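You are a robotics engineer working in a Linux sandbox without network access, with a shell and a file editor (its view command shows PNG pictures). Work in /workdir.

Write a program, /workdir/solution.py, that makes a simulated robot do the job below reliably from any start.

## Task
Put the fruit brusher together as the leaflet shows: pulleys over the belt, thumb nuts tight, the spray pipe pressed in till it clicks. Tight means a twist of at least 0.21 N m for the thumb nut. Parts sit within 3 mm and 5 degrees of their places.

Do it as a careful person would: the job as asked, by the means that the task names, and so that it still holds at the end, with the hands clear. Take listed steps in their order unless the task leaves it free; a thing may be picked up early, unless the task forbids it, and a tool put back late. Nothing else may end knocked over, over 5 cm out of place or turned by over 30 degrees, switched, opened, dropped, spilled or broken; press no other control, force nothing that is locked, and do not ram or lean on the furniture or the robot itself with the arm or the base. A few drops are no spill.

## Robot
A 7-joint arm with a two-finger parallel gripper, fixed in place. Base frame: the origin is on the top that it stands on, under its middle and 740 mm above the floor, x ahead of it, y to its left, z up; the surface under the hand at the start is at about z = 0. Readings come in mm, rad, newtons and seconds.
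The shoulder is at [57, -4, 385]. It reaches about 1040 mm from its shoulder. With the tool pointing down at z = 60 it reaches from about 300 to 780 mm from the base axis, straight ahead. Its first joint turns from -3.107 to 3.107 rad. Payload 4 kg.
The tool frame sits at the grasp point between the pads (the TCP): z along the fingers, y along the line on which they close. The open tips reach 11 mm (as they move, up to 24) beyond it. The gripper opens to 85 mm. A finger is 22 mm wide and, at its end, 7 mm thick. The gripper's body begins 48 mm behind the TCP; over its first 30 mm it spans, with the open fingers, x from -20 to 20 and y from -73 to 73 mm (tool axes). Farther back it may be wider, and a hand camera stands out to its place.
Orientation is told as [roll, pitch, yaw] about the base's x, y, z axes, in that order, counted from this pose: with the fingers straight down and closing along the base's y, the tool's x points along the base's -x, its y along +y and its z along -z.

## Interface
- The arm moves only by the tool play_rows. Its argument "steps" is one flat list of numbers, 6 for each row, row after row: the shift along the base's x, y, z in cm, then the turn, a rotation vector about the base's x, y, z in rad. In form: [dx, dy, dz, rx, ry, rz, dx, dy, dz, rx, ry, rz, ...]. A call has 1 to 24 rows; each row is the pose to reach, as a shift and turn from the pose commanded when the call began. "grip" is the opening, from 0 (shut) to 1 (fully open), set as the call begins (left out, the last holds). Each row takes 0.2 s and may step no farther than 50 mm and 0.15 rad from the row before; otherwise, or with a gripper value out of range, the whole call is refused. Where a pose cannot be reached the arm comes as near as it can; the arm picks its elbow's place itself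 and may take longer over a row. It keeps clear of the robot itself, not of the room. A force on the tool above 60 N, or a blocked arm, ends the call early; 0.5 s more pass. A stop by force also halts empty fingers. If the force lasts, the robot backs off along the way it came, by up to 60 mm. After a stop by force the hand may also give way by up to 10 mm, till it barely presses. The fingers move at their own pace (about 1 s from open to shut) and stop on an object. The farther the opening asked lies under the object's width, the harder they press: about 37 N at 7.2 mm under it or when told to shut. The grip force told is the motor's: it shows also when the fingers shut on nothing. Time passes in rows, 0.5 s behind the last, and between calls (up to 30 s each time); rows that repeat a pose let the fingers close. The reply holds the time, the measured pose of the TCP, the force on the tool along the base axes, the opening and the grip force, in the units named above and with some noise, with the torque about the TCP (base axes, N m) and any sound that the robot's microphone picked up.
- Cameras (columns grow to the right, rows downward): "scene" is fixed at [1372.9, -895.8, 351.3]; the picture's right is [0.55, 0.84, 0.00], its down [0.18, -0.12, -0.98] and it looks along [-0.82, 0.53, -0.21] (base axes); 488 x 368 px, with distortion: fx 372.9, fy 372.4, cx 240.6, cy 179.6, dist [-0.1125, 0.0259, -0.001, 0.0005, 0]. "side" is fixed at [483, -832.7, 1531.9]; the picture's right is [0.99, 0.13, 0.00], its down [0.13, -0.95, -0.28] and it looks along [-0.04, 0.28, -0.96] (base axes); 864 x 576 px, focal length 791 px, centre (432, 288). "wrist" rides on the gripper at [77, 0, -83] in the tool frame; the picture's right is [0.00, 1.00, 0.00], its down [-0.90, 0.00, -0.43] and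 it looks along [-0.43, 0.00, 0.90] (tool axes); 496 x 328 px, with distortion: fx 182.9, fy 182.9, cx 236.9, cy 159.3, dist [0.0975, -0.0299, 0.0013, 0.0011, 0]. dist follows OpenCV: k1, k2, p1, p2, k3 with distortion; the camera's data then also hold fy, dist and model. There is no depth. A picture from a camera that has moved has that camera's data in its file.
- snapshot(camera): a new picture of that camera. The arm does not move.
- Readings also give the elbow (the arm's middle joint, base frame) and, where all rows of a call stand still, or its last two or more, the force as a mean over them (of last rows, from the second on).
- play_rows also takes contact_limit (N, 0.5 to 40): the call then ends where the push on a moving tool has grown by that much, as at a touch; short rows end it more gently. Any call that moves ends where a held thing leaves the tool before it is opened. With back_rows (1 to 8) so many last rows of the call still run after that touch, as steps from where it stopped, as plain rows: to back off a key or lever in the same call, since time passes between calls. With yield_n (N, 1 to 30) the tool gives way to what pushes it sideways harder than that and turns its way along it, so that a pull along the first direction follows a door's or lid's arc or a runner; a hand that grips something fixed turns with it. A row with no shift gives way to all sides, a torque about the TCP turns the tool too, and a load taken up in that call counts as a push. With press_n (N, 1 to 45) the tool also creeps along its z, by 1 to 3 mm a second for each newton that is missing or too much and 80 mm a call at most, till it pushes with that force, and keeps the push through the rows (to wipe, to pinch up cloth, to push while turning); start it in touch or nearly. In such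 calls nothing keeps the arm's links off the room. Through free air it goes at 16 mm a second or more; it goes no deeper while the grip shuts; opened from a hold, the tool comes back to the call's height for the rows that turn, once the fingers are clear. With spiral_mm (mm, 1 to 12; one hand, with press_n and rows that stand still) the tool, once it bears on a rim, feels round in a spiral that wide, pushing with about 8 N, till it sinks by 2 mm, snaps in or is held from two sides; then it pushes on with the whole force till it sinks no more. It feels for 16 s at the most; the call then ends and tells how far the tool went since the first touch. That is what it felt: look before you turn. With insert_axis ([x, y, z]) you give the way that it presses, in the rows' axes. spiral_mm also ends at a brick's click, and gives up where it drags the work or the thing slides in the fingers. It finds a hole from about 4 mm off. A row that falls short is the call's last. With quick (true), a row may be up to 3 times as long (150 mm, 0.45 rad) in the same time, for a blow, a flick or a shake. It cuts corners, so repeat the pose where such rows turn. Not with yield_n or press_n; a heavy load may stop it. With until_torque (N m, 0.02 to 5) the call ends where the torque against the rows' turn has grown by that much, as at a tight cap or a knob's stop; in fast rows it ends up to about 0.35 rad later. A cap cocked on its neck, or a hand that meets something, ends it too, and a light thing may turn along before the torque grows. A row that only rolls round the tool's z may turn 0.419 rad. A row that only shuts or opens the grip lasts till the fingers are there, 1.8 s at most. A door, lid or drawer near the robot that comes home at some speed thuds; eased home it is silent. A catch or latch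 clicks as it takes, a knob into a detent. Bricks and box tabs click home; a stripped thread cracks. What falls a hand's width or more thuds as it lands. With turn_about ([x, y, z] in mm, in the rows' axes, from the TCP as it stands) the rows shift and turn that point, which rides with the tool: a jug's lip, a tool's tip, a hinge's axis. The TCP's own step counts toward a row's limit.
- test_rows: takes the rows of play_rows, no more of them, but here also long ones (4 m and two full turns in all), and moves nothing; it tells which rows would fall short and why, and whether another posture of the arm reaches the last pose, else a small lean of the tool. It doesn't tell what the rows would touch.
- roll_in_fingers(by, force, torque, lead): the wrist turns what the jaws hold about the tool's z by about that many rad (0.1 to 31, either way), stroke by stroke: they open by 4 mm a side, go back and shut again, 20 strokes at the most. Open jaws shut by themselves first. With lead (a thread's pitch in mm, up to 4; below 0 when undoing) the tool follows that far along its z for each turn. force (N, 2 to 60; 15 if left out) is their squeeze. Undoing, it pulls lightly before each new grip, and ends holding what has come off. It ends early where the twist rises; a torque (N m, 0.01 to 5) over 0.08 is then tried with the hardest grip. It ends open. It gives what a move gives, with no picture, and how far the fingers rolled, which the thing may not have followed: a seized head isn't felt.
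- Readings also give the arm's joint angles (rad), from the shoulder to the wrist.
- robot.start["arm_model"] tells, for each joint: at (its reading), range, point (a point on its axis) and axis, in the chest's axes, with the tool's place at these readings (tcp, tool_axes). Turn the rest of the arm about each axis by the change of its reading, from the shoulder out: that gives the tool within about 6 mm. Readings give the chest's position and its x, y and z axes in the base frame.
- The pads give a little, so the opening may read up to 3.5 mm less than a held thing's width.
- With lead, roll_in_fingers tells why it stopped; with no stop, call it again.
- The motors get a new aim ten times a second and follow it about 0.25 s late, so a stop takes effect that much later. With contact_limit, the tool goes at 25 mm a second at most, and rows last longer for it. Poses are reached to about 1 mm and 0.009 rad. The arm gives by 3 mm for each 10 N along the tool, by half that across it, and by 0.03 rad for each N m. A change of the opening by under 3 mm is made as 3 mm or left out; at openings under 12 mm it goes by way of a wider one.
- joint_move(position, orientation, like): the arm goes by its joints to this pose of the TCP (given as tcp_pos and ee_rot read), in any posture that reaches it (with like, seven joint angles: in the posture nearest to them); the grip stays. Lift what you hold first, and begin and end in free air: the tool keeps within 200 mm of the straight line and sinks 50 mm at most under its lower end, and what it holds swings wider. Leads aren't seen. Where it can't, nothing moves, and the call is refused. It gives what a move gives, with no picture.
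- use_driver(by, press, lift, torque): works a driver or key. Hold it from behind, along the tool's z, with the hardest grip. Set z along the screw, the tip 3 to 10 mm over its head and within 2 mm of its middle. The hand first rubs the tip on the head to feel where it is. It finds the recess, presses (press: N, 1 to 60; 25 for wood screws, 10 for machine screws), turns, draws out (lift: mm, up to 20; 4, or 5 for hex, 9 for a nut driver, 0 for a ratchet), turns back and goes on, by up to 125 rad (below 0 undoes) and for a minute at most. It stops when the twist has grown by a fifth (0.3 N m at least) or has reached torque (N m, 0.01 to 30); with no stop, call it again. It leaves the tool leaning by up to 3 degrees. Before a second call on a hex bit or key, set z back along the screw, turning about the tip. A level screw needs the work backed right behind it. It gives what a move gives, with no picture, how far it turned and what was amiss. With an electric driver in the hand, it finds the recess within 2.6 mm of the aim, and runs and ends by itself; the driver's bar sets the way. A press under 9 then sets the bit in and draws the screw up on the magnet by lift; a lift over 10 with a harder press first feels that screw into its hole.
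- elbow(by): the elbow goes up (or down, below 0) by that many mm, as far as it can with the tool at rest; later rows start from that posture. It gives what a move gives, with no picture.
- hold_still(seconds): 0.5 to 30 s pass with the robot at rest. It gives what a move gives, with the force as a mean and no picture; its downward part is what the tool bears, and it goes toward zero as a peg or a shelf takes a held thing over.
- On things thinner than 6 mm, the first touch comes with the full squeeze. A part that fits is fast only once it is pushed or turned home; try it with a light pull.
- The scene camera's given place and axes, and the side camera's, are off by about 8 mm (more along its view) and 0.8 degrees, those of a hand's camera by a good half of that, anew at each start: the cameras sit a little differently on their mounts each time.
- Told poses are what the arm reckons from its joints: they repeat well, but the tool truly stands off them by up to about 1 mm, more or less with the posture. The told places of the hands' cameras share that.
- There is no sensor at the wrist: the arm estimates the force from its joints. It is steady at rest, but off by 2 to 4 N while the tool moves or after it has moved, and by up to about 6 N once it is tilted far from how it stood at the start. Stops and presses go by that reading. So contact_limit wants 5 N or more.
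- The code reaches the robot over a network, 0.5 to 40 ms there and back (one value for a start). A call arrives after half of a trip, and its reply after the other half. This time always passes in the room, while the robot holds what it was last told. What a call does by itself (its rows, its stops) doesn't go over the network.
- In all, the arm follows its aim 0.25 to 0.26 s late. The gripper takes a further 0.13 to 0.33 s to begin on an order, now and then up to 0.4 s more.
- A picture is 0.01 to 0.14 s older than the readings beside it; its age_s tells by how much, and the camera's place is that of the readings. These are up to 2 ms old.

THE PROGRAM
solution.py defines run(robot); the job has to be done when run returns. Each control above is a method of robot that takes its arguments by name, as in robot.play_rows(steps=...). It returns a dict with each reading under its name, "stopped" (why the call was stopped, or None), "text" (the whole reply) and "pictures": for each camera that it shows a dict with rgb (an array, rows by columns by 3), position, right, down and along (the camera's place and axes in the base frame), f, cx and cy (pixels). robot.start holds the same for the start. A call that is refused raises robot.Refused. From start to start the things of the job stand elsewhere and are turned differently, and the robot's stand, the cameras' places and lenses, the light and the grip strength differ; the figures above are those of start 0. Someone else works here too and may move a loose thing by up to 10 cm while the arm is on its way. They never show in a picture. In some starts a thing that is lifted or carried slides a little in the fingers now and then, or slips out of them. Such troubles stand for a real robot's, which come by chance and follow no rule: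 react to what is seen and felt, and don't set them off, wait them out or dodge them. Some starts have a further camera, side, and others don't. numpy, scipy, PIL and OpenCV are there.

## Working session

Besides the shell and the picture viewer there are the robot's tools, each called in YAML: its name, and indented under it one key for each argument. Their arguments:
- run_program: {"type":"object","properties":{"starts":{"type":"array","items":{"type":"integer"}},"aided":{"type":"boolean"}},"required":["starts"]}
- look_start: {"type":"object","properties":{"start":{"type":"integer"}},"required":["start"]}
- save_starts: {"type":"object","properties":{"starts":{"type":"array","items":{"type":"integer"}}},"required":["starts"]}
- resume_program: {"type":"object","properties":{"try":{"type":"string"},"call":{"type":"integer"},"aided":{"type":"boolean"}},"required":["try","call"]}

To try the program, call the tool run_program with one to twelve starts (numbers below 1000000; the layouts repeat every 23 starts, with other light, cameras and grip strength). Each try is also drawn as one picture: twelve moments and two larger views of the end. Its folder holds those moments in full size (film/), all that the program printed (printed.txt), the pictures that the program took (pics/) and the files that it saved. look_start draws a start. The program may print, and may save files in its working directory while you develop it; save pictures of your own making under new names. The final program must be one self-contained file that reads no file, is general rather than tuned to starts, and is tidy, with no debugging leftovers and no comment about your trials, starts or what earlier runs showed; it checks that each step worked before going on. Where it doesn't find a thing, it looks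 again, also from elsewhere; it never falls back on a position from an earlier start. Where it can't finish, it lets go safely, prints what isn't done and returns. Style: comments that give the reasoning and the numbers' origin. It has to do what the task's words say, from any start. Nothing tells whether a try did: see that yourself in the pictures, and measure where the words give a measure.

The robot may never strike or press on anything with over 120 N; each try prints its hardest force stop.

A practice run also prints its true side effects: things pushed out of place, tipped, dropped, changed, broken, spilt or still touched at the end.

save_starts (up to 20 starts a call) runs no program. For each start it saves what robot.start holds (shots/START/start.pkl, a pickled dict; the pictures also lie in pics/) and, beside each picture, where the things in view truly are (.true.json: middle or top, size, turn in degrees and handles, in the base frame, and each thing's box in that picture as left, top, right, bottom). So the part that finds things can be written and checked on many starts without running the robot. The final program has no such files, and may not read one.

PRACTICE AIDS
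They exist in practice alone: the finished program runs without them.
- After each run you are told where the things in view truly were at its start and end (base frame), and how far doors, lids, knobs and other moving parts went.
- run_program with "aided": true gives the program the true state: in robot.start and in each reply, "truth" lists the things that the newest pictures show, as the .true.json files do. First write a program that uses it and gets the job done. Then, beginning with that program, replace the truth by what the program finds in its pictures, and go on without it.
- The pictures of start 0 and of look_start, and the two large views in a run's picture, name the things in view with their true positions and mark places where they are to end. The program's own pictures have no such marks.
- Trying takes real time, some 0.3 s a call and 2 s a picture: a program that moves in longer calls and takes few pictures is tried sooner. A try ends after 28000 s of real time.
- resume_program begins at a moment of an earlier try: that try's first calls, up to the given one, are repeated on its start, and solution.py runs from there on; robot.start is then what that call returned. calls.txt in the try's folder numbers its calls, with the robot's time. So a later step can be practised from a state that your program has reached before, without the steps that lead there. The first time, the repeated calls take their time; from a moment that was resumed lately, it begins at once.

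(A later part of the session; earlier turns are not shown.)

```bash
cd /workdir; cat src/e_finding.py src/f_planning.py
```

```text
# ----------------------------------------------------------------------- finding things

CELL = 2.5  # mm per cell of a top view: about one pixel from the survey's height


def ramp(value, low, high):
    return np.clip((value - low) / (high - low), 0, 1)


@functools.lru_cache(maxsize=64)
def colour_map(view, colour):
    """How much each pixel has of a colour, 0 to 1.  Ratios make it blind to brightness."""
    r, g, b = np.moveaxis(np.log(cv2.GaussianBlur(view.rgb, (0, 0), 0.6) + 8), -1, 0)
    green = ramp(g - r, 0.06, 0.2) * ramp(g - b, -0.1, 0.03)
    if colour == "green":
        return green
    if colour == "blue":
        return ramp(b - r, 0.3, 0.6) * ramp(b - g, 0.15, 0.35)
    if colour == "red":
        return ramp((r - g) - 1.3 * (g - b), 0.08, 0.3) * ramp(r - b, 0.1, 0.3)
    if colour == "yellow":
        return ramp((g - b) - 1.5 * (r - g), 0.15, 0.45)
    # Pale is whatever is less orange than this picture's wood, which cancels a colour cast.
    wooden = view.free & (r - b > 0.27) & (r - g > 0.1) & (g - b > 0.1) & (r - b < 1) & (g > 3.9)
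    if wooden.sum() < 500:
        return np.zeros_like(r)
    warmth, light = np.median((r - b)[wooden]), np.median(g[wooden])
    if colour == "wood":
        return ramp(np.abs(warmth - (r - b)), 0.25, 0.15)
    return (ramp(warmth - (r - b), 0.1, 0.3) * ramp(g - light, -0.7, -0.35)
            * ramp(warmth - (r - b), 1.0, 0.8) * (1 - green))


def top_view(views, colour, origin, xs, ys, height, known=None):
    """A level slice through the room: in each cell, how far the views agree on the colour.

    A thing shows at its true place from every side only in a slice through it.  Views count
    by their sharpness, and not where `known` solids hide the cell.
    Gives the slice and the pose of its first cell.
    """
    corner = origin @ shift(xs[0], ys[0], height)
    size = round((xs[1] - xs[0]) / CELL), round((ys[1] - ys[0]) / CELL)
    columns, rows = np.meshgrid(np.arange(size[0]), np.arange(size[1]))
    cells = apply(corner, np.stack([columns, rows, 0 * rows], -1) * CELL)
    coarse = cells[1::4, 1::4]
    total, weights = np.zeros(rows.shape, np.float32), np.zeros(rows.shape, np.float32)
    for view in views:
        rays = coarse - view.eye
        weight = (300 / np.linalg.norm(rays, axis=-1)) ** 3 * view.sees(coarse)
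        seen = weight > 0
        if known is not None:
            weight[seen] *= ~known.hide(coarse[seen], view.eye)
        pixels = view.project(cells).astype(np.float32)
        weight = cv2.resize(weight.astype(np.float32), size) * view.lookup(view.free, pixels)
        total += weight * cv2.remap(colour_map(view, colour), pixels, None, cv2.INTER_LINEAR)
        weights += weight
    return total / (weights + 0.01), corner


def patches(image, corner, size, rim, least):
    """Poses of the patches of this length and width that stand out from their rim, best first."""
    height, width = image.shape
    inner = tuple(2 * round(s / CELL / 2) + 1 for s in size)
    outer = tuple(s + 2 * round(rim / CELL) for s in inner)
    share = inner[0] * inner[1] / (outer[0] * outer[1])
    side = math.ceil(math.hypot(height, width))
    best, best_yaw = np.zeros_like(image), np.zeros_like(image)
    # Turn in steps that move the patch's ends by a third of its width; a square needs none.
    count = 1 if size[0] == size[1] else max(12, math.ceil(math.pi * size[0] / size[1] * 1.5))
    for yaw in np.arange(count) * math.pi / count:
        warp = cv2.getRotationMatrix2D((width / 2, height / 2), yaw / DEG, 1)
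        warp[:, 2] += (side - width) / 2, (side - height) / 2
        turned = cv2.warpAffine(image, warp, (side, side))
        score = (cv2.blur(turned, inner) - cv2.blur(turned, outer)) / (1 - share)
        score = cv2.warpAffine(score, warp, (width, height), flags=cv2.WARP_INVERSE_MAP | 1)
        best_yaw[score > best] = yaw
        best = np.maximum(best, score)
    while best.max() > least:
        row, column = map(int, np.unravel_index(best.argmax(), best.shape))
        yaw = float(best_yaw[row, column])
        yield corner @ upright(column * CELL, row * CELL, 0, yaw)
        around = ((column, row), (inner[0] + min(inner) / 2, inner[1] + min(inner) / 2), yaw / DEG)
        cv2.fillConvexPoly(best, cv2.boxPoints(around).round().astype(np.int32), 0)


LEVEL = (5, 5, 0.3, 1e-4, 1e-4, 0.2)    # freedom of a thing that stands on the table
LEANING = (9, 9, 0.5, 0.01, 1e-3, 0.1)  # and of the leaflet, whose lean may differ a little


def best_views(views, point, count, others=None):
    """The nearest few views in which the point and its surroundings are in plain sight."""
    probes = point + 12 * np.array([X, -X, Y, -Y, 0 * Z])

    def plain(view):
        seen = view.sees(probes)
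        if others is not None:
            seen &= ~others.hide(probes, view.eye)
        return seen.sum() >= 4

    nearest = sorted(views, key=lambda view: np.linalg.norm(view.eye - point))
    return list(itertools.islice(filter(plain, nearest), count))


def find_frame(views):
    """The frame's pose, or None.  Its green gives a place, its edges must then bear it out."""
    image, corner = top_view(views, "green", np.eye(4), (-400, 1000), (-950, 950), 25)
    for patch in itertools.islice(patches(image, corner, (260, 200), 50, 0.3), 3):
        near = best_views(views, patch[:3, 3], 2)
        if not near:
            continue
        places = [patch @ upright(0, 0, -25, (quarter * 90 + k * 3) * DEG)
                  for quarter in range(4) for k in range(-4, 5)]
        place = search(near, FRAME, places, 40)
        place, share = fit(near, FRAME, place, (9, 9, 5, 0.01, 0.01, 0.1), reaches=(5, 3, 2, 1.5))
        # The frame is nearly alike from both ends; only the belt settles which is which.
        belt = apply(place, line((-100, 110, 50), (100, 110, 50), 20)[:, :3])
        red = max(view.lookup(colour_map(view, "red"), view.project(belt)).mean() for view in near)
        if share > 0.5 and red > 0.25:
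            return upright(place[0, 3], place[1, 3], 0, yaw_of(place))
    return None


def find_leaflet(views, frame):
    """The leaflet's pose, or None.  It stands somewhere behind the belt and faces the frame.

    Its lower edge and corners are a step from wood to pale, which no line of its print is.
    """
    pairs = [(on_leaflet(u, 10), (u, -12, 0)) for u in np.linspace(-200, 200, 12)]
    pairs += [(on_leaflet(side * 200, v), on_leaflet(side * 220, v))
              for side in (-1, 1) for v in range(6, 50, 8)]
    spots = apply(frame, list(itertools.product(range(-330, 270, 7), range(110, 370, 7), [0])))
    best, best_place = -math.inf, None
    for yaw in yaw_of(frame) + np.arange(-20, 21, 2) * DEG:
        points = spots[:, None, None] + apply(turn(Z, yaw), pairs)
        steps = np.zeros(len(spots))
        for view in views:
            pixels = view.project(points)
            pale = view.lookup(colour_map(view, "pale"), pixels)
            steps += ((pale[..., 0] - pale[..., 1]) * view.lookup(view.free, pixels).all(-1)).sum(1)
        if steps.max() > best:
            best, best_place = steps.max(), upright(*spots[steps.argmax()], yaw)
    known = Solids(moved(frame, FRAME.solids) + STAND)
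    place = search(views, LEAFLET, [best_place @ turn(Z, k * DEG) for k in range(-3, 4)], 15, known)
    place, share = fit(views, LEAFLET, place, LEANING, known, (5, 3, 2, 1.5))
    return place if share > 0.55 and best > 0.4 * len(pairs) * len(views) else None


def find_table(views, frame, known):
    """The table's outline: the hull of all stretches of wood larger than a sheet of paper."""
    wood, corner = top_view(views, "wood", frame, (-800, 800), (-450, 550), 0, known)
    wood = cv2.morphologyEx((wood > 0.6).astype(np.uint8), cv2.MORPH_OPEN, np.ones((9, 9)))
    _, labels = cv2.connectedComponents(wood)
    rows, columns = np.nonzero(wood * (np.bincount(labels.ravel())[labels] * CELL ** 2 > 200 ** 2))
    points = np.r_[apply(corner, CELL * np.c_[columns, rows, 0 * rows]), apply(frame, FRAME.points)]
    return cv2.convexHull(points[:, :2].astype(np.float32))


def inset(table, points):
    """How far inside the table's outline the outermost of these points is."""
    return min(cv2.pointPolygonTest(table, (float(x), float(y)), True) for x, y, _ in points)


def read_leaflet(views, leaflet, others):
    """The rollers in their order from the sockets on, or None if that is not plain to see.

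    The last panel shows the brusher from above with the sockets on the left; the rollers are
    four stripes 19 mm apart in it.
    """
    stripes = [apply(leaflet, [on_leaflet(127.5 + 19 * k + du, v) for du in (-3, 0, 3)
                               for v in range(48, 78, 6)]) for k in range(4)]
    for view in best_views(views, stripes[2][7], 3, others):
        if not view.sees(np.concatenate(stripes)).all():
            continue
        colours = [view.lookup(view.rgb, view.project(stripe)).mean(0) + 8 for stripe in stripes]
        warmth = np.array([math.log(r / b) for r, _, b in colours])
        if (warmth > 0.5).sum() == 2 and (warmth < 0.1).sum() == 2:
            return [SPONGE if w > 0.5 else BRUSH for w in warmth]
    return None


SURE, LIKELY = 0.72, 0.52  # shares of a part's edge points that must lie on edges


def locate(views, shape, spot, span, others, rests):
    """The pose of a loose part that lies near this spot in one of these rests, and its share.

    A long part lies about along the spot's x axis, a small one may be turned any way.
    """
    turns = np.arange(0, 180, 12) if shape.patch[0] == shape.patch[1] else np.arange(-6, 7, 3)
    best, best_place = -1.0, None
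    for rest in rests:
        for half in (0, 180):
            places = [spot @ turn(Z, (half + angle) * DEG) @ rest for angle in turns]
            place = search(views, shape, places, span, others)
            place, share = fit(views, shape, place, LEVEL, others, (2.5, 2, 1.5),
                               about=place @ inverse(rest))
            share -= 0.08 * (rest is not shape.rests[0])  # it takes a fall to lie otherwise
            if share > best:
                best, best_place = share, place
        if best > SURE:
            break
    if shape is BLOCK and best_place[2, 2] > 0.9 and not shows_slot(views, best_place):
        best_place = best_place @ shift(0, 0, 30) @ turn(X, math.pi)
    return best_place, best


def shows_slot(views, place):
    """A block's outline is the same upside down, but then its top has one even shade."""
    points = apply(place, [[(x, y, 30) for y in range(-4, 5, 2)] for x in range(-7, 8)])
    shades = [view.lookup(view.rgb, view.project(points)).mean((1, 2)) for view in views]
    return any(np.ptp(shade) > 0.05 * shade.max() for shade in shades)


def on_ground(frame, spot):
    """The spot, set on the table or, if it is over that, on the frame's plate."""
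    x, y, _ = apply(inverse(frame), spot[:3, 3])
    over_plate = -149 < x < 124 and -102 < y < 121
    return upright(spot[0, 3], spot[1, 3], PLATE_TOP * over_plate, yaw_of(spot))


def find_parts(views, shape, frame, table, area, known, count):
    """What may be `count` parts of this shape in an area round the frame, and some more.

    Gives pairs of a pose and the share of edges that bear it out, the best first.
    """
    found = []
    # One slice, just under the parts' tops, serves all the rests that are about as high.
    heights = [max(0.8 * apply(rest, shape.points)[:, 2].max(), rest[2, 3]) for rest in shape.rests]
    groups = [shape.rests] if np.ptp(heights) < 15 else [[rest] for rest in shape.rests]
    for rests, height in zip(groups, heights):
        image, corner = top_view(views, shape.colour, frame, *area, height, known)
        # Taking away what is much wider than the part rids the slice of the floor.
        width = round((shape.patch[1] + 30) / CELL)
        image = cv2.morphologyEx(image, cv2.MORPH_TOPHAT, np.ones((width, width)))
        spots = (on_ground(frame, patch) for patch in patches(image, corner, shape.patch, 8, 0.15))
        spots = (spot for spot in spots if inset(table, [spot[:3, 3]]) > -10
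                 and known.clearance(apply(spot, [(0, 0, 12)])) > 3)
        for spot in itertools.islice(spots, 2 * count + 6):
            near = best_views(views, spot[:3, 3] + height * Z, 3, known)
            if near and sum(share > SURE for _, share in found) < count + 2:
                place, share = locate(near, shape, spot, 10, known, rests)
                # One view alone cannot tell a part from a like patch at another depth.
                found.append((place, share if len(near) > 1 else min(share, LIKELY + 0.01)))
    return sorted((pair for pair in found if pair[1] > LIKELY), key=lambda pair: -pair[1])


def find_fallen(views, shape, near, known, alike):
    """The pose and share of a part that has fallen onto other things, at any height and tilt.

    Many poses climb toward covering the part's colour in every view, and the edges judge them.
    Where known solids that are `alike` in colour show, or the hand, a pixel says nothing.
    """
    random = np.random.default_rng(0)
    points = random.choice(skin(shape.solids, 4), 60) - shape.middle
    maps = [np.where(view.free, colour_map(view, shape.colour) * (1 - 0.6 * view.covered(alike)), 0.3)
            for view in views]

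    def cover(middles, axes, blur):
        placed = middles[:, None] + points @ axes.transpose(0, 2, 1)
        return sum(view.lookup(cv2.GaussianBlur(image, (0, 0), blur), view.project(placed)).mean(1)
                   for view, image in zip(views, maps))

    middles = near * [1, 1, 0] + random.uniform((-160, -160, 5), (160, 160, 125), (30000, 3))
    axes = Rotation.from_quat(random.normal(size=(30000, 4))).as_matrix()
    best = np.argsort(-cover(middles, axes, 3))[:400]
    middles, axes = middles[best], axes[best]
    size = np.linalg.norm(points, axis=1).max()
    for step in np.geomspace(12, 0.6, 200):
        spin = Rotation.from_rotvec(random.normal(0, step / size, middles.shape)).as_matrix()
        trial = middles + random.normal(0, step / 2, middles.shape), spin @ axes
        better = cover(*trial, 0.5 + step / 4) > cover(middles, axes, 0.5 + step / 4)
        middles[better], axes[better] = trial[0][better], trial[1][better]
    fits = []
    for i in np.argsort(-cover(middles, axes, 0.5)):
        place = pose(middles[i], axes[i]) @ pose(-shape.middle)
        if len(fits) < 120 and known.clearance(apply(place, shape.core)) > -6:
            fits.append(fit(views, shape, place, (6, 6, 6, 0.3, 0.3, 0.3), known, (4, 4, 3, 2, 1.5)))
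    # It must lie on something, and not in it.
    fits = [(place, share) for place, share in fits
            if known.clearance(apply(place, shape.points)) < 4 and known.clearance(apply(place, shape.core)) > -6]
    return max(fits, key=lambda pair: pair[1], default=(None, 0))


# ----------------------------------------------------------------------------- planning

TABLE = [box((-1500, 1500), (-1500, 1500), (-50, 0))]
ROOM = 20.0  # clearance on the way between two places; the arm lags and cuts corners


class Load:
    """What sweeps through the room with the tool: the hand, and a part in it if there is one."""

    def __init__(self, opening, shape=None, grip=None):
        self.hand = hand_points(round(opening))
        self.all = self.hand
        if shape is not None:
            self.all = np.r_[self.hand, apply(inverse(grip), shape.points)]


def in_reach(tool):
    """The wrist must be within the arm's span, and not so near that the elbow is at its end."""
    return 275 < wrist_span(tool) < ARM_SPAN


def trace(kinematics, joints, path, obstacles):
    """The joints at the path's end, or None if the arm cannot follow it with its links clear."""
    for tool in path:
        joints = kinematics.solve(joints, tool)
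        if joints is None:
            return None
        if obstacles.clearance(kinematics.link_points(joints), 60) < LINK_RADIUS + 5:
            return None
    return joints


def route(kinematics, start, joints, goal, load, obstacles, floor=30.0):
    """The lowest free path from start to goal and the joints at its end, or None.

    It also keeps clear of the height `floor`, under which things may be that aren't known.
    """
    def gaps(tool):
        points = apply(tool, load.all)
        return np.array([obstacles.clearance(points, ROOM), points[:, 2].min() - floor])

    ends = [(tool, gaps(tool)) for tool in (start, goal)]

    def free(tool):
        # Near an end the path need not have more room than that end has.
        need = [np.minimum(gap - 0.5 + 0.2 * apart(tool, end)[0], ROOM) for end, gap in ends]
        return (gaps(tool) >= np.minimum(*need)).all()

    for rise, bulge in ((0, 0), (1, 0), (25, 0), (50, 0), (80, 0), (120, 0), (80, 50), (120, -50),
                        (170, 0), (150, 100), (230, 0), (300, 0)):
        path = swing(start, joints, goal, rise, bulge)
        if not all(map(in_reach, path[1:])):
            continue
        steps = (straight(a, b, 24, 0.08) for a, b in zip([start] + path, path))
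        if all(map(free, itertools.chain.from_iterable(steps))):
            arrived = trace(kinematics, joints, path, obstacles)
            if arrived is not None:
                return path, arrived
    return None


def viewpoints(target, distance, twist=0.0, outward=12 * DEG, sideways=0.0):
    """Tool poses that show the target from this distance, nearest to the wished-for first."""
    bearing = polar(pose(target, DOWN))[0]
    changes = itertools.product(range(-50, 51, 10), (0, -20, 20), (0, -50, 50))
    for lean, side, spin in sorted(changes, key=lambda c: abs(c[0]) + 1.2 * abs(c[1]) + abs(c[2])):
        tool = from_polar([bearing, 0, 0, wrap(twist + spin * DEG), sideways + side * DEG,
                           -outward - lean * DEG])
        tool[:3, 3] = target - tool[:3, :3] @ (CAMERA + distance * SIGHT)
        if in_reach(tool):
            yield tool


BACK = 55.0   # the hand looks at a part from this far back along its fingers
PEEK = 12.0   # a held part is measured this far above its first possible touch
RELEASE = 8.0  # the fingers open by this much to let go
RISE = 45.0   # a part is lifted by this much before it is carried off


def raised(tool, height):
    return shift(0, 0, height) @ tool


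def backed(tool, distance):
    return tool @ shift(0, 0, -distance)


def lean_of(tool):
    return math.acos(np.clip(-tool[2, 2], -1, 1))


def strain(tool):
    """How unhandy a pose is: leaning, wound up in the wrist, or at the end of the reach."""
    return ((lean_of(tool) / 0.5) ** 2 + (polar(tool)[3] / 2.6) ** 4
            + max(0, wrist_span(tool) - 690) / 25)


class Grasp:
    """A way to hold a part: `grip` is the tool's pose in the part's frame.

    Jaws that come askew first turn the part square to them, to the pose `squared`.
    """

    def __init__(self, thing, tool, squared, width, cost, fitting):
        self.thing, self.width, self.cost = thing, width, cost
        self.grip, self.squaring = inverse(squared) @ tool, inverse(thing.place) @ squared
        self.askew = apart(squared, thing.place)[1] > 4 * DEG
        self.fitting = fitting and not self.askew  # whether the part can be put in with it
        self.slant = math.acos(np.clip(-self.grip[2, 2], -1, 1))
        self.opening = self.escape = None  # the planner fills these in

    @property
    def tool(self):
        return self.thing.place @ self.squaring @ self.grip

    def close(self):
        self.thing.place, self.squaring = self.thing.place @ self.squaring, np.eye(4)
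        self.thing.perched = False

    @property
    def lift(self):
        """Straight up out of the notches of a rack, then on with a step aside if need be."""
        return [pose(share * self.escape) @ raised(self.tool, height)
                for share, height in ((0, 15), (0.65, 16), (1, RISE))]

    @property
    def load(self):
        return Load(self.width, self.thing.shape, self.grip)


def grasps(thing):
    """The grasps that are within reach, the handiest first."""
    handling, result = thing.handling, []
    points, length = apply(thing.place, thing.shape.points), thing.place[:3, :3] @ handling.length
    for (jaw, (axis, width)), offset in itertools.product(
            enumerate(handling.jaws + handling.other_jaws), handling.offsets):
        across = unit(np.cross(length, Z + 1e-6)) if axis is None else thing.place[:3, :3] @ axis
        if abs(across[2]) > 0.45:
            continue
        point = thing.middle + offset * length
        if axis is not None:
            point[2] = points[np.linalg.norm((points - point)[:, :2], axis=1) < 20, 2].max()
            point[2] -= handling.sink
        for skew in handling.skews:
            closing = rot(Z * skew) @ unit(across * [1, 1, 0])
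            squared = pose(point, arc(across, closing)) @ pose(-point) @ thing.place
            yaw = math.atan2(-closing[0], closing[1])
            for flip, roll, pitch, (k, bite) in itertools.product(
                    (0, math.pi), handling.rolls, handling.pitches, enumerate(handling.bites)):
                axes = rot(Z * (yaw + flip)) @ rot(X * roll) @ rot(Y * pitch) @ DOWN
                tool = pose(point + axes[:, 2] * (bite - finger_tip(width)), axes)
                if in_reach(tool):
                    eye = np.abs(apply(inverse(squared) @ tool, CAMERA)[:2])
                    cost = (strain(tool) + 0.7 * k + abs(offset) / 20 + abs(skew) / 0.1 + width / 50
                            + np.maximum(handling.eye - eye, 0).sum() / 8)
                    result.append(Grasp(thing, tool, squared, width, cost, jaw < len(handling.jaws)))
    return sorted(result, key=lambda grasp: grasp.cost)


class Planner:
    """Plans how one part gets from where it lies to one of several goals."""

    def __init__(self, kinematics, thing, scenery, holders):
        self.kinematics, self.thing = kinematics, thing
        self.scenery = Solids(scenery)
        self.others = Solids(scenery + holders + TABLE)
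        self.itself = Solids(moved(thing.place, thing.shape.room))
        self.all = Solids(scenery + holders + TABLE + moved(thing.place, thing.shape.room))

    def clear(self, tools, points, margin, solids=None):
        return all(in_reach(tool) and (solids or self.others).clearance(
            apply(tool, points), margin + 1) >= margin for tool in tools)

    def can_take(self, grasp):
        """Whether the hand gets to the part and away with it; settles the opening and escape."""
        way = [backed(grasp.tool, distance) for distance in np.linspace(0, BACK, 5)]
        if not self.clear(way[:1], hand_points(round(grasp.width)), 2):
            return False
        points = apply(inverse(grasp.tool) @ self.thing.place, self.thing.shape.points)
        width = 2 * np.abs(points[np.abs(points[:, 0]) < 15, 1]).max()
        for gap in (9, 6.5, 4):
            grasp.opening = round(min(width, grasp.width + 16) + 2 * gap)
            hand = hand_points(grasp.opening)
            if self.clear(way, hand, 2.5) and self.clear(way, hand, 2, self.itself):
                break
        else:
            return False
        # A roller's end may lie under the robot's plate.  Just out of its notches it has 12 mm
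        # of play along its axle, and more than that along the rack.
        load, across = grasp.load, unit(grasp.tool[:3, 1] * [1, 1, 0])
        escapes = [12 * np.cross(Z, across)] + [step * across for step in (12, 30, 55, 85)]
        room = min(2, self.scenery.clearance(apply(grasp.tool, load.all)) - 0.1)
        for grasp.escape in [0 * X] + [side * step for step in escapes for side in (1, -1)]:
            way = straight(*grasp.lift[1:], 7)
            if self.clear(way, load.hand, 2) and self.clear(way, load.all, room, self.scenery):
                return True
        return False

    def can_put(self, grasp, goal):
        """Whether the hand gets down to the goal with the part, opens there and comes away."""
        tool = goal @ grasp.grip
        down = [raised(tool, height) for height in (0, 15, 30, 50, 75)]
        away = [backed(tool, distance) for distance in np.linspace(0, BACK, 5)]
        return (self.clear(away, hand_points(round(grasp.width + RELEASE)), 1.2)
                and self.clear(down, hand_points(round(grasp.width)), 1.2))

    def carry(self, grasp, start, joints, goal, height):
        """The path that brings the held part to this height over the goal, or None."""
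        tool = goal @ grasp.grip
        high = raised(tool, height + 25)
        way = route(self.kinematics, start, joints, high, grasp.load, self.others)
        if way and trace(self.kinematics, way[1], straight(high, tool) + [backed(tool, BACK)],
                         self.others) is not None:
            return way[0] + straight(high, raised(tool, height), 13)
        return None

    def best_goals(self, grasp, goals, count):
        """The handiest few of these (cost, goal) pairs that suit the grasp, with their full costs."""
        ranked = [(cost + strain(goal @ grasp.grip), goal) for cost, goal in goals
                  if (goal @ grasp.grip)[2, 2] < 0.05 and in_reach(goal @ grasp.grip)]
        ranked.sort(key=lambda pair: pair[0])
        return list(itertools.islice((p for p in ranked if self.can_put(grasp, p[1])), count))

    def plan(self, start, joints, candidates, goals_for, height):
        """A grasp, the path to where it is looked at, and a goal; or None."""
        takeable = filter(self.can_take, candidates)
        for _ in range(3):
            batch = [(grasp, self.best_goals(grasp, goals_for(grasp), 3))
                     for grasp in itertools.islice(takeable, 10)]
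            batch = [(grasp, goals) for grasp, goals in batch if goals]
            for grasp, goals in sorted(batch, key=lambda pair: pair[0].cost + pair[1][0][0]):
                path, lifted = self.reach_for(grasp, start, joints)
                for _, goal in goals if path else []:
                    if self.carry(grasp, grasp.lift[-1], lifted, goal, height):
                        return grasp, path, goal
        return None

    def reach_for(self, grasp, start, joints):
        """The path to where the part is looked at, and the joints once it is lifted."""
        hover = backed(grasp.tool, BACK)
        way = route(self.kinematics, start, joints, hover, Load(grasp.opening), self.all)
        lifted = trace(self.kinematics, way[1], straight(hover, grasp.tool) + grasp.lift,
                       self.others) if way else None
        return (None, None) if lifted is None else (way[0], lifted)

    def plan_slide(self, start, joints, goal):
        """A grasp with which to slide the part level to the goal, and the path to it; or None."""
        places = straight(self.thing.place, goal, 20)
        for grasp in itertools.islice(filter(self.can_take, grasps(self.thing)), 40):
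            way = [place @ grasp.grip for place in places]
            if self.clear(way, hand_points(round(grasp.width)), 5) and self.can_put(grasp, goal):
                path, lifted = self.reach_for(grasp, start, joints)
                way = [grasp.tool] + way + [backed(way[-1], BACK)]
                if path and trace(self.kinematics, lifted, way, self.others) is not None:
                    return grasp, path
        return None


def stand_places(start, others, table):
    """Places to which the pipe's stand can slide without touching anything, the nearest first."""
    points = np.r_[PIPE.points[::3], skin(PIPE_STAND, 12)]
    corners = skin(PIPE_STAND, 300)
    room = min(others.clearance(apply(start, points)) - 0.5, 8)
    moves = itertools.product(range(-120, 121, 30), range(-210, 211, 30), range(-80, 81, 20))
    for x, y, angle in sorted(moves, key=lambda m: math.hypot(m[0], m[1], 1.5 * m[2]))[1:]:
        goal = start @ upright(x, y, 0, angle * DEG)
        if inset(table, apply(goal, corners)) > 15 and all(
                others.clearance(apply(place, points), 9) >= room
                for place in straight(start, goal, 10, 0.1)):
            yield goal
```

```bash
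cd /workdir; cat -n src/g_workshop.py
```

```text
     1	
     2	
     3	# ------------------------------------------------------------------------- the workshop
     4	
     5	# Where to look, in the frame's own frame: a ring of places about 250 apart, which is half of
     6	# what one picture covers, so that each part shows in several.
     7	TABLE_AREA = (-640, 680), (-330, 330)
     8	SURVEY = ((-200, 60), (-440, 60), (-440, -170), (-200, -190), (50, -190), (290, -170),
     9	          (520, -150), (520, 90), (290, 110), (100, 150))
    10	
    11	
    12	class Workshop:
    13	    """Knows where everything is, and moves the camera to find out."""
    14	
    15	    def __init__(self, robot):
    16	        self.robot, self.arm = robot, Arm(robot)
    17	        self.mount = np.eye(4)
    18	        self.frame = self.leaflet = self.table = self.order = None
    19	        self.things = []
    20	        self.racked = []    # the poses of rollers in the rack; it stays when they are gone
    21	        self.stand = None   # the pose of the pipe in its stand, likewise
    22	
    23	    @property
    24	    def holders(self):
    25	        solids = [solid for place in self.racked for solid in moved(place, RACK)]
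    26	        return solids + ([] if self.stand is None else moved(self.stand, PIPE_STAND))
    27	
    28	    def parts(self, *without):
    29	        return [solid for thing in self.things if thing not in without
    30	                for solid in moved(thing.place, thing.shape.room)]
    31	
    32	    def scenery(self, *without):
    33	        solids = STAND + self.parts(*without)
    34	        for place, shape in ((self.frame, FRAME), (self.leaflet, LEAFLET)):
    35	            if place is not None:
    36	                solids += moved(place, shape.room)
    37	        return solids
    38	
    39	    def background(self, shape, *without):
    40	        """What may hide a part of this shape.  A part's own holder overlaps it, so is left out."""
    41	        return Solids(self.scenery(*without) + ([] if HANDLING[shape].holder else self.holders))
    42	
    43	    def loose(self, *shapes):
    44	        """The parts of these shapes that are still to be fitted, the nearest first."""
    45	        loose = [thing for thing in self.things if thing.shape in shapes and not thing.fitted]
    46	        return sorted(loose, key=lambda thing: np.linalg.norm(thing.middle[:2] - SHOULDER[:2]))
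    47	
    48	    def missing(self, shape):
    49	        return COUNTS[shape] - sum(thing.shape is shape for thing in self.things)
    50	
    51	    # Looking
    52	
    53	    def look(self):
    54	        picture = self.robot.snapshot(camera="wrist")["pictures"]["wrist"]
    55	        return View(picture, self.arm.tool, self.arm.width, self.mount)
    56	
    57	    def travel(self, tools):
    58	        """Take the empty hand to the first of these poses that it can get to."""
    59	        floor = 280 if self.leaflet is None else 110  # the leaflet is 265 high, the pipe 106
    60	        obstacles, load = Solids(self.scenery() + self.holders + TABLE), Load(self.arm.width)
    61	        for tool in tools:
    62	            points = apply(tool, load.all)
    63	            if obstacles.clearance(points) < ROOM or points[:, 2].min() < floor:
    64	                continue
    65	            way = route(self.arm.kinematics, self.arm.aim, self.arm.joints, tool, load, obstacles,
    66	                        floor)
    67	            if way:
    68	                with contextlib.suppress(Setback):
    69	                    self.arm.follow(way[0])
    70	                    return True
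    71	        return False
    72	
    73	    def look_at(self, target, distance, **wishes):
    74	        """A list with a view of the target; it is empty if the camera cannot get there."""
    75	        return [self.look()] if self.travel(viewpoints(target, distance, **wishes)) else []
    76	
    77	    def tour(self, distance, twist=0.0):
    78	        return [view for x, y in SURVEY
    79	                for view in self.look_at(apply(self.frame, (x, y, 0)), distance, twist=twist)]
    80	
    81	    def rest(self):
    82	        """Take the hand up clear of everything, and set the arm at ease there."""
    83	        arm = self.arm
    84	        bearing = polar(pose(self.frame[:3, 3], DOWN))[0]
    85	        places = [from_polar([bearing, radius, 390, 0, 0, 0]) for radius in (480, 560, 400)]
    86	        with contextlib.suppress(Setback):
    87	            if not self.travel(places):
    88	                arm.feel(straight(arm.aim, raised(backed(arm.aim, 50), 50), 5), 15)
    89	                if not self.travel(places):
    90	                    return
    91	            arm.ease_posture()
    92	
    93	    def survey(self):
    94	        """Find the frame, the leaflet, the table and the parts, and read the leaflet."""
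    95	        arm, views = self.arm, []
    96	        arm.go(raised(arm.aim, max(0, 390 - arm.aim[2, 3])))
    97	        if arm.joints[1] < 0 or abs(arm.joints[2]) > 1.3:
    98	            with contextlib.suppress(Setback):
    99	                arm.ease_posture()
   100	        for distance, bearing in itertools.product((470, 400), (0, -45, 45, -90, 90)):
   101	            views += self.look_at(SHOULDER * X + 480 * rot(Z * bearing * DEG) @ X, distance)
   102	            self.frame = find_frame(views[-3:])
   103	            if self.frame is not None:
   104	                break
   105	        else:
   106	            raise GiveUp("the frame was not found")
   107	        for x, y in itertools.product((0, -150, 150), (130, 0)):
   108	            views += self.look_at(apply(self.frame, (x, y, 0)), 450)
   109	            self.leaflet = find_leaflet(views[-3:], self.frame)
   110	            if self.leaflet is not None:
   111	                break
   112	        else:
   113	            raise GiveUp("the leaflet was not found")
   114	        # Views from well apart in turn and lean tell the mount's errors from the frame's.
   115	        middle = apply(self.frame, (0, 0, 40))
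   116	        for twist, outward, sideways in ((0, 35, 0), (130, 0, 15), (0, -10, 0), (-130, 0, -15)):
   117	            views += self.look_at(middle, 250, twist=twist * DEG, outward=outward * DEG,
   118	                                  sideways=sideways * DEG)
   119	        self.frame = calibrate(best_views(views, middle, 7), FRAME, self.frame)
   120	        views += self.tour(320)
   121	        fixed = Solids(STAND + moved(self.frame, FRAME.solids))
   122	        self.leaflet, _ = fit(views, LEAFLET, self.leaflet, LEANING, fixed, (4, 3, 2))
   123	        self.table = find_table(views, self.frame, Solids(self.scenery()))
   124	        self.order = read_leaflet(views, self.leaflet, fixed)
   125	        for distance, twist in itertools.product((300, 230, 380), (0, 90)):
   126	            if self.order is None:
   127	                closer = self.look_at(apply(self.leaflet, on_leaflet(156, 60)), distance,
   128	                                      twist=twist * DEG)
   129	                self.order = read_leaflet(closer, self.leaflet, fixed)
   130	        if self.order is None:
   131	            raise GiveUp("the order of the rollers could not be read")
   132	        self.take_stock(views)
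   133	        # A part that isn't known is also an obstacle that isn't known.
   134	        for shape in filter(self.missing, COUNTS):
   135	            self.take_stock(views + self.tour(260, 90 * DEG))
   136	            break
   137	
   138	    def take_stock(self, views, area=TABLE_AREA):
   139	        """Add the missing parts that these views show.  What is unsure gets a closer look."""
   140	        for shape in filter(self.missing, COUNTS):
   141	            for place, share in find_parts(views, shape, self.frame, self.table, area,
   142	                                           self.background(shape), self.missing(shape)):
   143	                thing = Thing(shape, place)
   144	                if not self.missing(shape) or self.background(shape).clearance(thing.core) < 0:
   145	                    continue
   146	                self.things.append(thing)
   147	                closer = [] if share > SURE and place[2, 2] > 0.9 else self.look_at(thing.middle, 240)
   148	                if closer and not self.relocate(thing, closer + best_views(views, thing.middle, 1), 20):
   149	                    self.things.remove(thing)
   150	                else:
   151	                    self.mind_holder(thing)
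   152	
   153	    def mind_holder(self, thing):
   154	        """A stored part tells where its holder is."""
   155	        if thing.stored and thing.shape is PIPE:
   156	            self.stand = thing.place
   157	        elif thing.stored:
   158	            self.racked = [place for place in self.racked if apart(place, thing.place)[0] > 60]
   159	            self.racked.append(thing.place)
   160	
   161	    def relocate(self, thing, views, span):
   162	        """Bring a loose part's pose up to date, if the views show it near where it was."""
   163	        shape = thing.shape
   164	        along = thing.place[:3, :3] @ shape.rests[0][0, :3]
   165	        spot = on_ground(self.frame, upright(*thing.middle, math.atan2(along[1], along[0])))
   166	        place, share = locate(views, shape, spot, span, self.background(shape, thing), shape.rests)
   167	        note("relocate", thing, place, share, views)
   168	        if share < LIKELY:
   169	            return False
   170	        thing.place = min((place @ twin for twin in thing.handling.twins),
   171	                          key=lambda twin: apart(twin, thing.place)[1])
   172	        self.mind_holder(thing)
   173	        return True
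   174	
   175	    def hunt(self, shape, near=None):
   176	        """Look for a missing part: round the place where it was lost, then all over the table."""
   177	        wanted = self.missing(shape)
   178	        if not wanted:
   179	            return
   180	        views = []
   181	        if near is not None:
   182	            x, y, _ = apply(inverse(self.frame), near)
   183	            for distance, twist, outward in ((300, 0, 5), (260, 100, 20), (260, -100, -10)):
   184	                views += self.look_at(near * [1, 1, 0], distance, twist=twist * DEG,
   185	                                      outward=outward * DEG)
   186	                self.arm.grip(OPEN)  # open fingers hide the least
   187	                if len(views) > 1:
   188	                    self.take_stock(views, ((x - 250, x + 250), (y - 250, y + 250)))
   189	                if self.missing(shape) < wanted:
   190	                    return
   191	        for distance, twist in ((320, 0), (260, 90)):
   192	            views = self.look_at(self.frame[:3, 3], distance, twist=twist * DEG)
   193	            self.arm.grip(OPEN)
   194	            self.take_stock(views + self.tour(distance, twist * DEG))
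   195	            if self.missing(shape) < wanted:
   196	                return
   197	
   198	
   199	def note(*args):
   200	    pass
```

```bash
cd /workdir; cat -n src/h_job.py | sed -n 1,290p
```

```text
     1	
     2	
     3	# ------------------------------------------------------------------------------ the job
     4	
     5	PITCH = 1.25   # of the studs' M8 thread
     6	TIGHT = 0.4    # 0.21 is asked for; the wrist's estimate of a twist is only good to about 0.15
     7	SEATS = {
     8	    BLOCK: [shift(x, y, NOTCH_FLOOR) for y in (WALL_Y, -WALL_Y) for x in NOTCHES],
     9	    BAR: [shift(0, y, WALL_TOP) for y in (WALL_Y, -WALL_Y)],
    10	    NUT: [shift(0, y, WALL_TOP + 16) for y in (WALL_Y, -WALL_Y)],
    11	    PIPE: [shift(SOCKET_X, 0, SOCKET_TOP + 74)],
    12	}
    13	AXLES = [shift(x, 0, NOTCH_FLOOR + 20) for x in NOTCHES]  # the rollers' seats, pulleys at +y
    14	
    15	
    16	class Job(Workshop):
    17	    """Fits the parts, one after the other."""
    18	
    19	    def __init__(self, robot):
    20	        super().__init__(robot)
    21	        self.held = None   # the grasp, while a part is in the fingers
    22	        self.lost = []     # shapes and last places of parts that have to be looked for
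    23	        self.misses = []   # tool poses at which a grip has failed
    24	        self.detour = []   # the places that the pipe's stand has been slid away from
    25	        self.doubts = []   # what was done, but could not be confirmed
    26	
    27	    def planner(self, thing):
    28	        return Planner(self.arm.kinematics, thing, self.scenery(thing), self.holders)
    29	
    30	    def lose(self, thing):
    31	        self.things.remove(thing)
    32	        self.lost.append((thing.shape, thing.middle))
    33	        self.held = None
    34	
    35	    # Choosing
    36	
    37	    def untried(self, thing):
    38	        return [grasp for grasp in grasps(thing) if all(
    39	            np.any(np.array(apart(grasp.tool, miss)) > (8, 10 * DEG)) for miss in self.misses)]
    40	
    41	    def plan_fit(self, thing, seats, steepest):
    42	        """A grasp, the path to it, the goal, and the one of these (shape, seat) pairs it is for."""
    43	        handling = thing.handling
    44	        own = [seat for shape, seat in seats if shape is thing.shape]
    45	        goals = [(0, raised(self.frame @ seat @ twin, handling.drop))
    46	                 for seat in own for twin in handling.twins]
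    47	        fitting = [grasp for grasp in self.untried(thing) if grasp.fitting and grasp.slant < steepest]
    48	        plan = self.planner(thing).plan(self.arm.aim, self.arm.joints, fitting, lambda _: goals,
    49	                                        handling.entry - handling.drop + PEEK)
    50	        return plan and (*plan, min(own, key=lambda seat: apart(self.frame @ seat, plan[2])[0]))
    51	
    52	    def plan_fetch(self, thing, candidates):
    53	        """The same for a move to a better place on the table, which has no seat."""
    54	        plan = self.planner(thing).plan(self.arm.aim, self.arm.joints, candidates,
    55	                                        self.table_goals, PEEK)
    56	        return plan and (*plan, None)
    57	
    58	    def choose(self, seats):
    59	        """The next move, or None.  The nearest parts go first, which clears the way to the rest.
    60	
    61	        A part that cannot be taken the way it has to go in is first set down in a better place.
    62	        """
    63	        loose = self.loose(*(shape for shape, _ in seats))
    64	        plans = itertools.chain(
    65	            (self.plan_fit(thing, seats, thing.handling.steepest) for thing in loose),
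    66	            (self.plan_fetch(thing, self.untried(thing)) for thing in loose
    67	             if thing.shape is not PIPE and thing.moves < 4),
    68	            (self.plan_fit(thing, seats, math.pi) for thing in loose))
    69	        return next(filter(None, plans), None)
    70	
    71	    def table_goals(self, grasp, stay=False):
    72	        """(cost, pose) pairs for setting the part down on free table within easy reach."""
    73	        thing, shape = grasp.thing, grasp.thing.shape
    74	        others = Solids(self.scenery(thing) + self.holders)
    75	        here = polar(pose(thing.middle, DOWN))
    76	        # A quarter turn about the jaws' axis rights a part that has fallen over.
    77	        tips = (0, 90, -90) if shape in (BLOCK, NUT) else (0,)
    78	        closing, lying = grasp.tool[:3, 1], (thing.place @ grasp.squaring)[:3, :3]
    79	        goals = []
    80	        for x, y in itertools.product(range(-450, 451, 30), range(-240, 181, 30)):
    81	            spot = apply(self.frame, (x, y, 0))
    82	            bearing, radius = polar(pose(spot, DOWN))[:2]
    83	            # An upright hand reaches the table from 240 to 730 out.
    84	            if (not 330 < radius < 710 or inset(self.table, [spot]) < 45
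    85	                    or others.clearance(np.array([spot + 3 * Z, spot + 60 * Z]), 60) < 40):
    86	                continue
    87	            distance = np.linalg.norm((spot - thing.middle)[:2])
    88	            for tip, swivel in itertools.product(tips, range(-90, 91, 30)):
    89	                axes = rot(Z * (bearing - here[0] + swivel * DEG)) @ rot(closing * tip * DEG) @ lying
    90	                gain = axes[2, 2] - lying[2, 2]
    91	                if gain < -0.1 or (gain < 0.5 and (tip or (distance < 50 and not stay))):
    92	                    continue
    93	                goal = pose(spot, axes) @ pose(-shape.middle)
    94	                goal = raised(goal, -apply(goal, shape.points)[:, 2].min())
    95	                room = others.clearance(apply(goal, shape.points[::3]), 45)
    96	                if room > 22 and inset(self.table, apply(goal, shape.points[[0, -1]])) > 15:
    97	                    cost = distance / 400 + (45 - room) / 12 + max(0, radius - 660) / 40 - 6 * gain
    98	                    goals.append((cost, goal))
    99	        return goals
   100	
   101	    # Taking and setting down
   102	
   103	    def take(self, grasp, path):
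   104	        """Go to the part, look at it again from close by, and grip it."""
   105	        arm, thing = self.arm, grasp.thing
   106	        arm.grip(grasp.opening)
   107	        arm.follow(path)
   108	        planned = thing.place
   109	        if not self.relocate(thing, [self.look()], 10):
   110	            self.lose(thing)
   111	            raise Setback(f"a {thing.shape.name} is not where it was")
   112	        if np.any(np.array(apart(planned, thing.place)) > (5, 6 * DEG)):
   113	            raise Setback(f"a {thing.shape.name} lies otherwise than planned")
   114	        arm.go(backed(grasp.tool, BACK - 15))
   115	        touched = arm.feel(straight(arm.aim, grasp.tool, 5), 12)
   116	        if not touched:
   117	            arm.grip(0)
   118	        # The pads give by up to 3.5; a part gripped askew may stay on its corners.
   119	        if touched or not -3.6 < arm.width - grasp.width < (16 if grasp.askew else 3.5):
   120	            self.misses.append(grasp.tool)
   121	            self.lose(thing)
   122	            arm.grip(grasp.opening)
   123	            arm.go(backed(grasp.tool, BACK), 20)
   124	            raise Setback(f"the fingers missed a {thing.shape.name}")
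   125	        grasp.close()
   126	        self.held = grasp
   127	
   128	    def lift(self):
   129	        way = [self.arm.aim] + self.held.lift
   130	        if self.arm.feel([tool for a, b in zip(way, way[1:]) for tool in straight(a, b, 5)], 20):
   131	            raise Setback(f"a {self.held.thing.shape.name} is caught")
   132	
   133	    def carry(self, goal, height):
   134	        grasp = self.held
   135	        path = self.planner(grasp.thing).carry(grasp, self.arm.aim, self.arm.joints, goal, height)
   136	        if path is None:
   137	            raise NoWay(f"there is no way to carry a {grasp.thing.shape.name}")
   138	        self.arm.follow(path)
   139	        if self.arm.width < grasp.width - 5:
   140	            raise Dropped(f"a {grasp.thing.shape.name} has slipped out")
   141	
   142	    def let_go(self):
   143	        """Take the load off the fingers, open them a little, and back off along them."""
   144	        arm, grasp = self.arm, self.held
   145	        arm.aim = arm.aim if apart(arm.aim, arm.tool)[0] < 1 else arm.tool
   146	        grasp.thing.place = arm.tool @ inverse(grasp.grip)
   147	        self.held = None
   148	        arm.grip(max(arm.width, grasp.width) + RELEASE)
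   149	        arm.follow([backed(arm.aim, distance) for distance in (8, 16, 25, 40, BACK)])
   150	
   151	    def set_down(self, goal):
   152	        """Lower the held part till the table bears it, let go, and see how it lies."""
   153	        arm, grasp = self.arm, self.held
   154	        self.carry(goal, PEEK)
   155	        self.follow_slip(self.look())
   156	        # Where the hand has room for that, it makes up for a slip.
   157	        put = goal @ grasp.grip
   158	        if self.planner(grasp.thing).can_put(grasp, goal):
   159	            arm.go(raised(put, PEEK), 10)
   160	        arm.feel(straight(arm.aim, raised(arm.aim, -PEEK - 1.5), 2.5), 7)
   161	        self.let_go()
   162	        grasp.thing.place = goal
   163	        if not self.relocate(grasp.thing, [self.look()], 14):
   164	            self.lose(grasp.thing)
   165	
   166	    # Making room
   167	
   168	    def make_room(self, shapes):
   169	        """Slide the pipe's stand aside, if that is what keeps the hand from a part."""
   170	        for pipe, thing in itertools.product(self.loose(PIPE), self.loose(*shapes)):
   171	            if thing is pipe or not pipe.stored:
   172	                continue
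   173	            home, self.stand = pipe.place, None
   174	            others = Solids(self.scenery(pipe) + self.holders)
   175	            unhindered = Planner(self.arm.kinematics, thing, self.scenery(thing, pipe), self.holders)
   176	            wanted = list(itertools.islice(filter(unhindered.can_take, self.untried(thing)), 12))
   177	            hands = [np.concatenate([apply(tool, hand_points(grasp.opening)) for tool in
   178	                                     (grasp.tool, grasp.lift[-1], backed(grasp.tool, BACK + 30))])
   179	                     for grasp in wanted]
   180	            self.stand = home
   181	            for place in stand_places(home, others, self.table) if wanted else []:
   182	                there = Solids(moved(place, PIPE.room + PIPE_STAND))
   183	                freed = [grasp for grasp, hand in zip(wanted, hands) if there.clearance(hand) > 15]
   184	                pipe.place = self.stand = place
   185	                helps = freed and self.plan_fetch(thing, freed)
   186	                pipe.place = self.stand = home
   187	                plan = helps and self.planner(pipe).plan_slide(self.arm.aim, self.arm.joints, place)
   188	                if plan:
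   189	                    self.detour.append(home)
   190	                    self.slide(*plan, place)
   191	                    return True
   192	        return False
   193	
   194	    def slide(self, grasp, path, goal):
   195	        """Slide the stand by the pipe that is in it.  That takes 3 N, so 10 N are a touch."""
   196	        pipe = grasp.thing
   197	        note("slide", pipe.place, goal)
   198	        self.take(grasp, path)
   199	        goal = min((goal @ twin for twin in pipe.handling.twins),
   200	                   key=lambda twin: apart(twin, pipe.place)[1])
   201	        try:
   202	            self.arm.feel([raised(place @ grasp.grip, 1)
   203	                           for place in straight(pipe.place, goal, 5, 0.04)], 10)
   204	        finally:
   205	            self.let_go()
   206	        if not self.relocate(pipe, [self.look()], 10):
   207	            self.lose(pipe)
   208	
   209	    def slide_back(self):
   210	        """Take the stand back by one leg of its detour.  True once it is home."""
   211	        if not self.detour:
   212	            return True
   213	        for pipe in self.loose(PIPE):
   214	            goal = min((self.detour[-1] @ twin for twin in pipe.handling.twins),
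   215	                       key=lambda twin: apart(twin, pipe.place)[1])
   216	            if np.all(np.array(apart(pipe.place, goal)) < (8, 5 * DEG)):
   217	                self.detour.pop()
   218	                return not self.detour
   219	            plan = self.planner(pipe).plan_slide(self.arm.aim, self.arm.joints, goal)
   220	            if plan is None:
   221	                self.rest()
   222	                raise NoWay("there is no way to slide the pipe's stand back")
   223	            self.slide(*plan, goal)
   224	        return False
   225	
   226	    # Putting in
   227	
   228	    def follow_slip(self, view):
   229	        """The held part's pose in this view.  If it has slid in the fingers, the grasp follows."""
   230	        grasp = self.held
   231	        shape, tool = grasp.thing.shape, view.tool
   232	        pads = tool @ shift(0, 0, finger_tip(grasp.width) - 8)
   233	        expected = tool @ inverse(grasp.grip)
   234	        # Flat pads fix the part but for a slide along them and a turn about the jaws' axis.
   235	        roll = 0.03 if shape is PIPE else 0.003
   236	        seen, share = fit([view], shape, expected, (0.8, 0.8, 0.6, roll, 0.01, 0.004), about=pads)
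   237	        fits = []
   238	        for middle, span in ((0, 4), (0, 9), (-16, 9), (16, 9)):
   239	            turned = [pads @ turn(Y, (middle + angle) * DEG) @ inverse(pads) @ expected
   240	                      for angle in range(-8, 9, 2)]
   241	            start = search([view], shape, turned, span, plane=(tool[:3, 0], tool[:3, 2]))
   242	            fits.append(fit([view], shape, start, (3, 0.8, 3, 4 * roll, 0.05, 0.004), about=pads))
   243	        # A pose that hides most of the part behind the fingers must not win by its few edges.
   244	        slid, better = max(fits, key=lambda f: f[1] ** 2 * len(view.edges(shape, f[0])[0]))
   245	        # A brush's rings can pass for its end, so the case for a slip has to be a clear one.
   246	        slipped = better > max(share + 0.1, 0.72) and (better > 0.85 or share < 0.58)
   247	        note("held", grasp, expected, seen, share, slid, better, view, slipped)
   248	        if slipped:
   249	            grasp.grip = inverse(slid) @ tool
   250	        return slid if slipped else seen
   251	
   252	    def frame_in(self, view, thing, place):
   253	        """The frame's pose as this view has it, best near a part that is at this place."""
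   254	        others = Solids(self.parts(thing) + moved(place, thing.shape.room))
   255	        frame, share = fit([view], FRAME, self.frame, (1.5, 1.5, 1.5, 0.004, 0.004, 0.005), others,
   256	                           about=pose(place[:3, 3], self.frame[:3, :3]))
   257	        note("frame", frame, share, view, others, self.frame)
   258	        return frame if share > LIKELY else self.frame
   259	
   260	    def measure(self, goal):
   261	        """The tool's pose that brings the held part to the goal, from one picture of both.
   262	
   263	        What errs in the camera's pose errs alike for the part and the frame, and drops out.
   264	        """
   265	        view = self.look()
   266	        seen = self.follow_slip(view)
   267	        frame = self.frame_in(view, self.held.thing, seen)
   268	        return frame @ inverse(self.frame) @ goal @ inverse(seen) @ view.tool
   269	
   270	    def insert(self, goal):
   271	        """Lower the held part to its goal; where it catches, feel round, then measure anew."""
   272	        arm, thing = self.arm, self.held.thing
   273	        entry = thing.handling.entry - thing.handling.drop
   274	        self.carry(goal, entry + PEEK)
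   275	        for attempt in range(3):
   276	            put = self.measure(goal)
   277	            if np.any(np.array(apart(put, raised(arm.aim, -entry - PEEK))) > (4, 3 * DEG)):
   278	                # After a slip the hand needs another pose, and another look from there.
   279	                if not self.planner(thing).can_put(self.held, goal):
   280	                    raise Setback(f"a {thing.shape.name} has slid too far in the fingers")
   281	                arm.go(raised(put, entry + PEEK), 10)
   282	                put = self.measure(goal)
   283	            arm.go(raised(put, entry + 5), 10)
   284	            # Short rows where it may catch; the last 1.5 mm make sure that it is down.
   285	            heights = np.r_[np.arange(entry + 3, entry - 4, -2), np.arange(entry - 7, 2, -4), 1, -1.5]
   286	            arm.feel([raised(put, height) for height in heights], 12)
   287	            note("insert", thing, attempt, arm.tool[:3, 3] - put[:3, 3], arm.reply)
   288	            # The pipe's catches hold it up by a few mm till it is pressed.
   289	            down = put[2, 3] + (7 if thing.shape is PIPE else 3)
   290	            if arm.tool[2, 3] > down:
```

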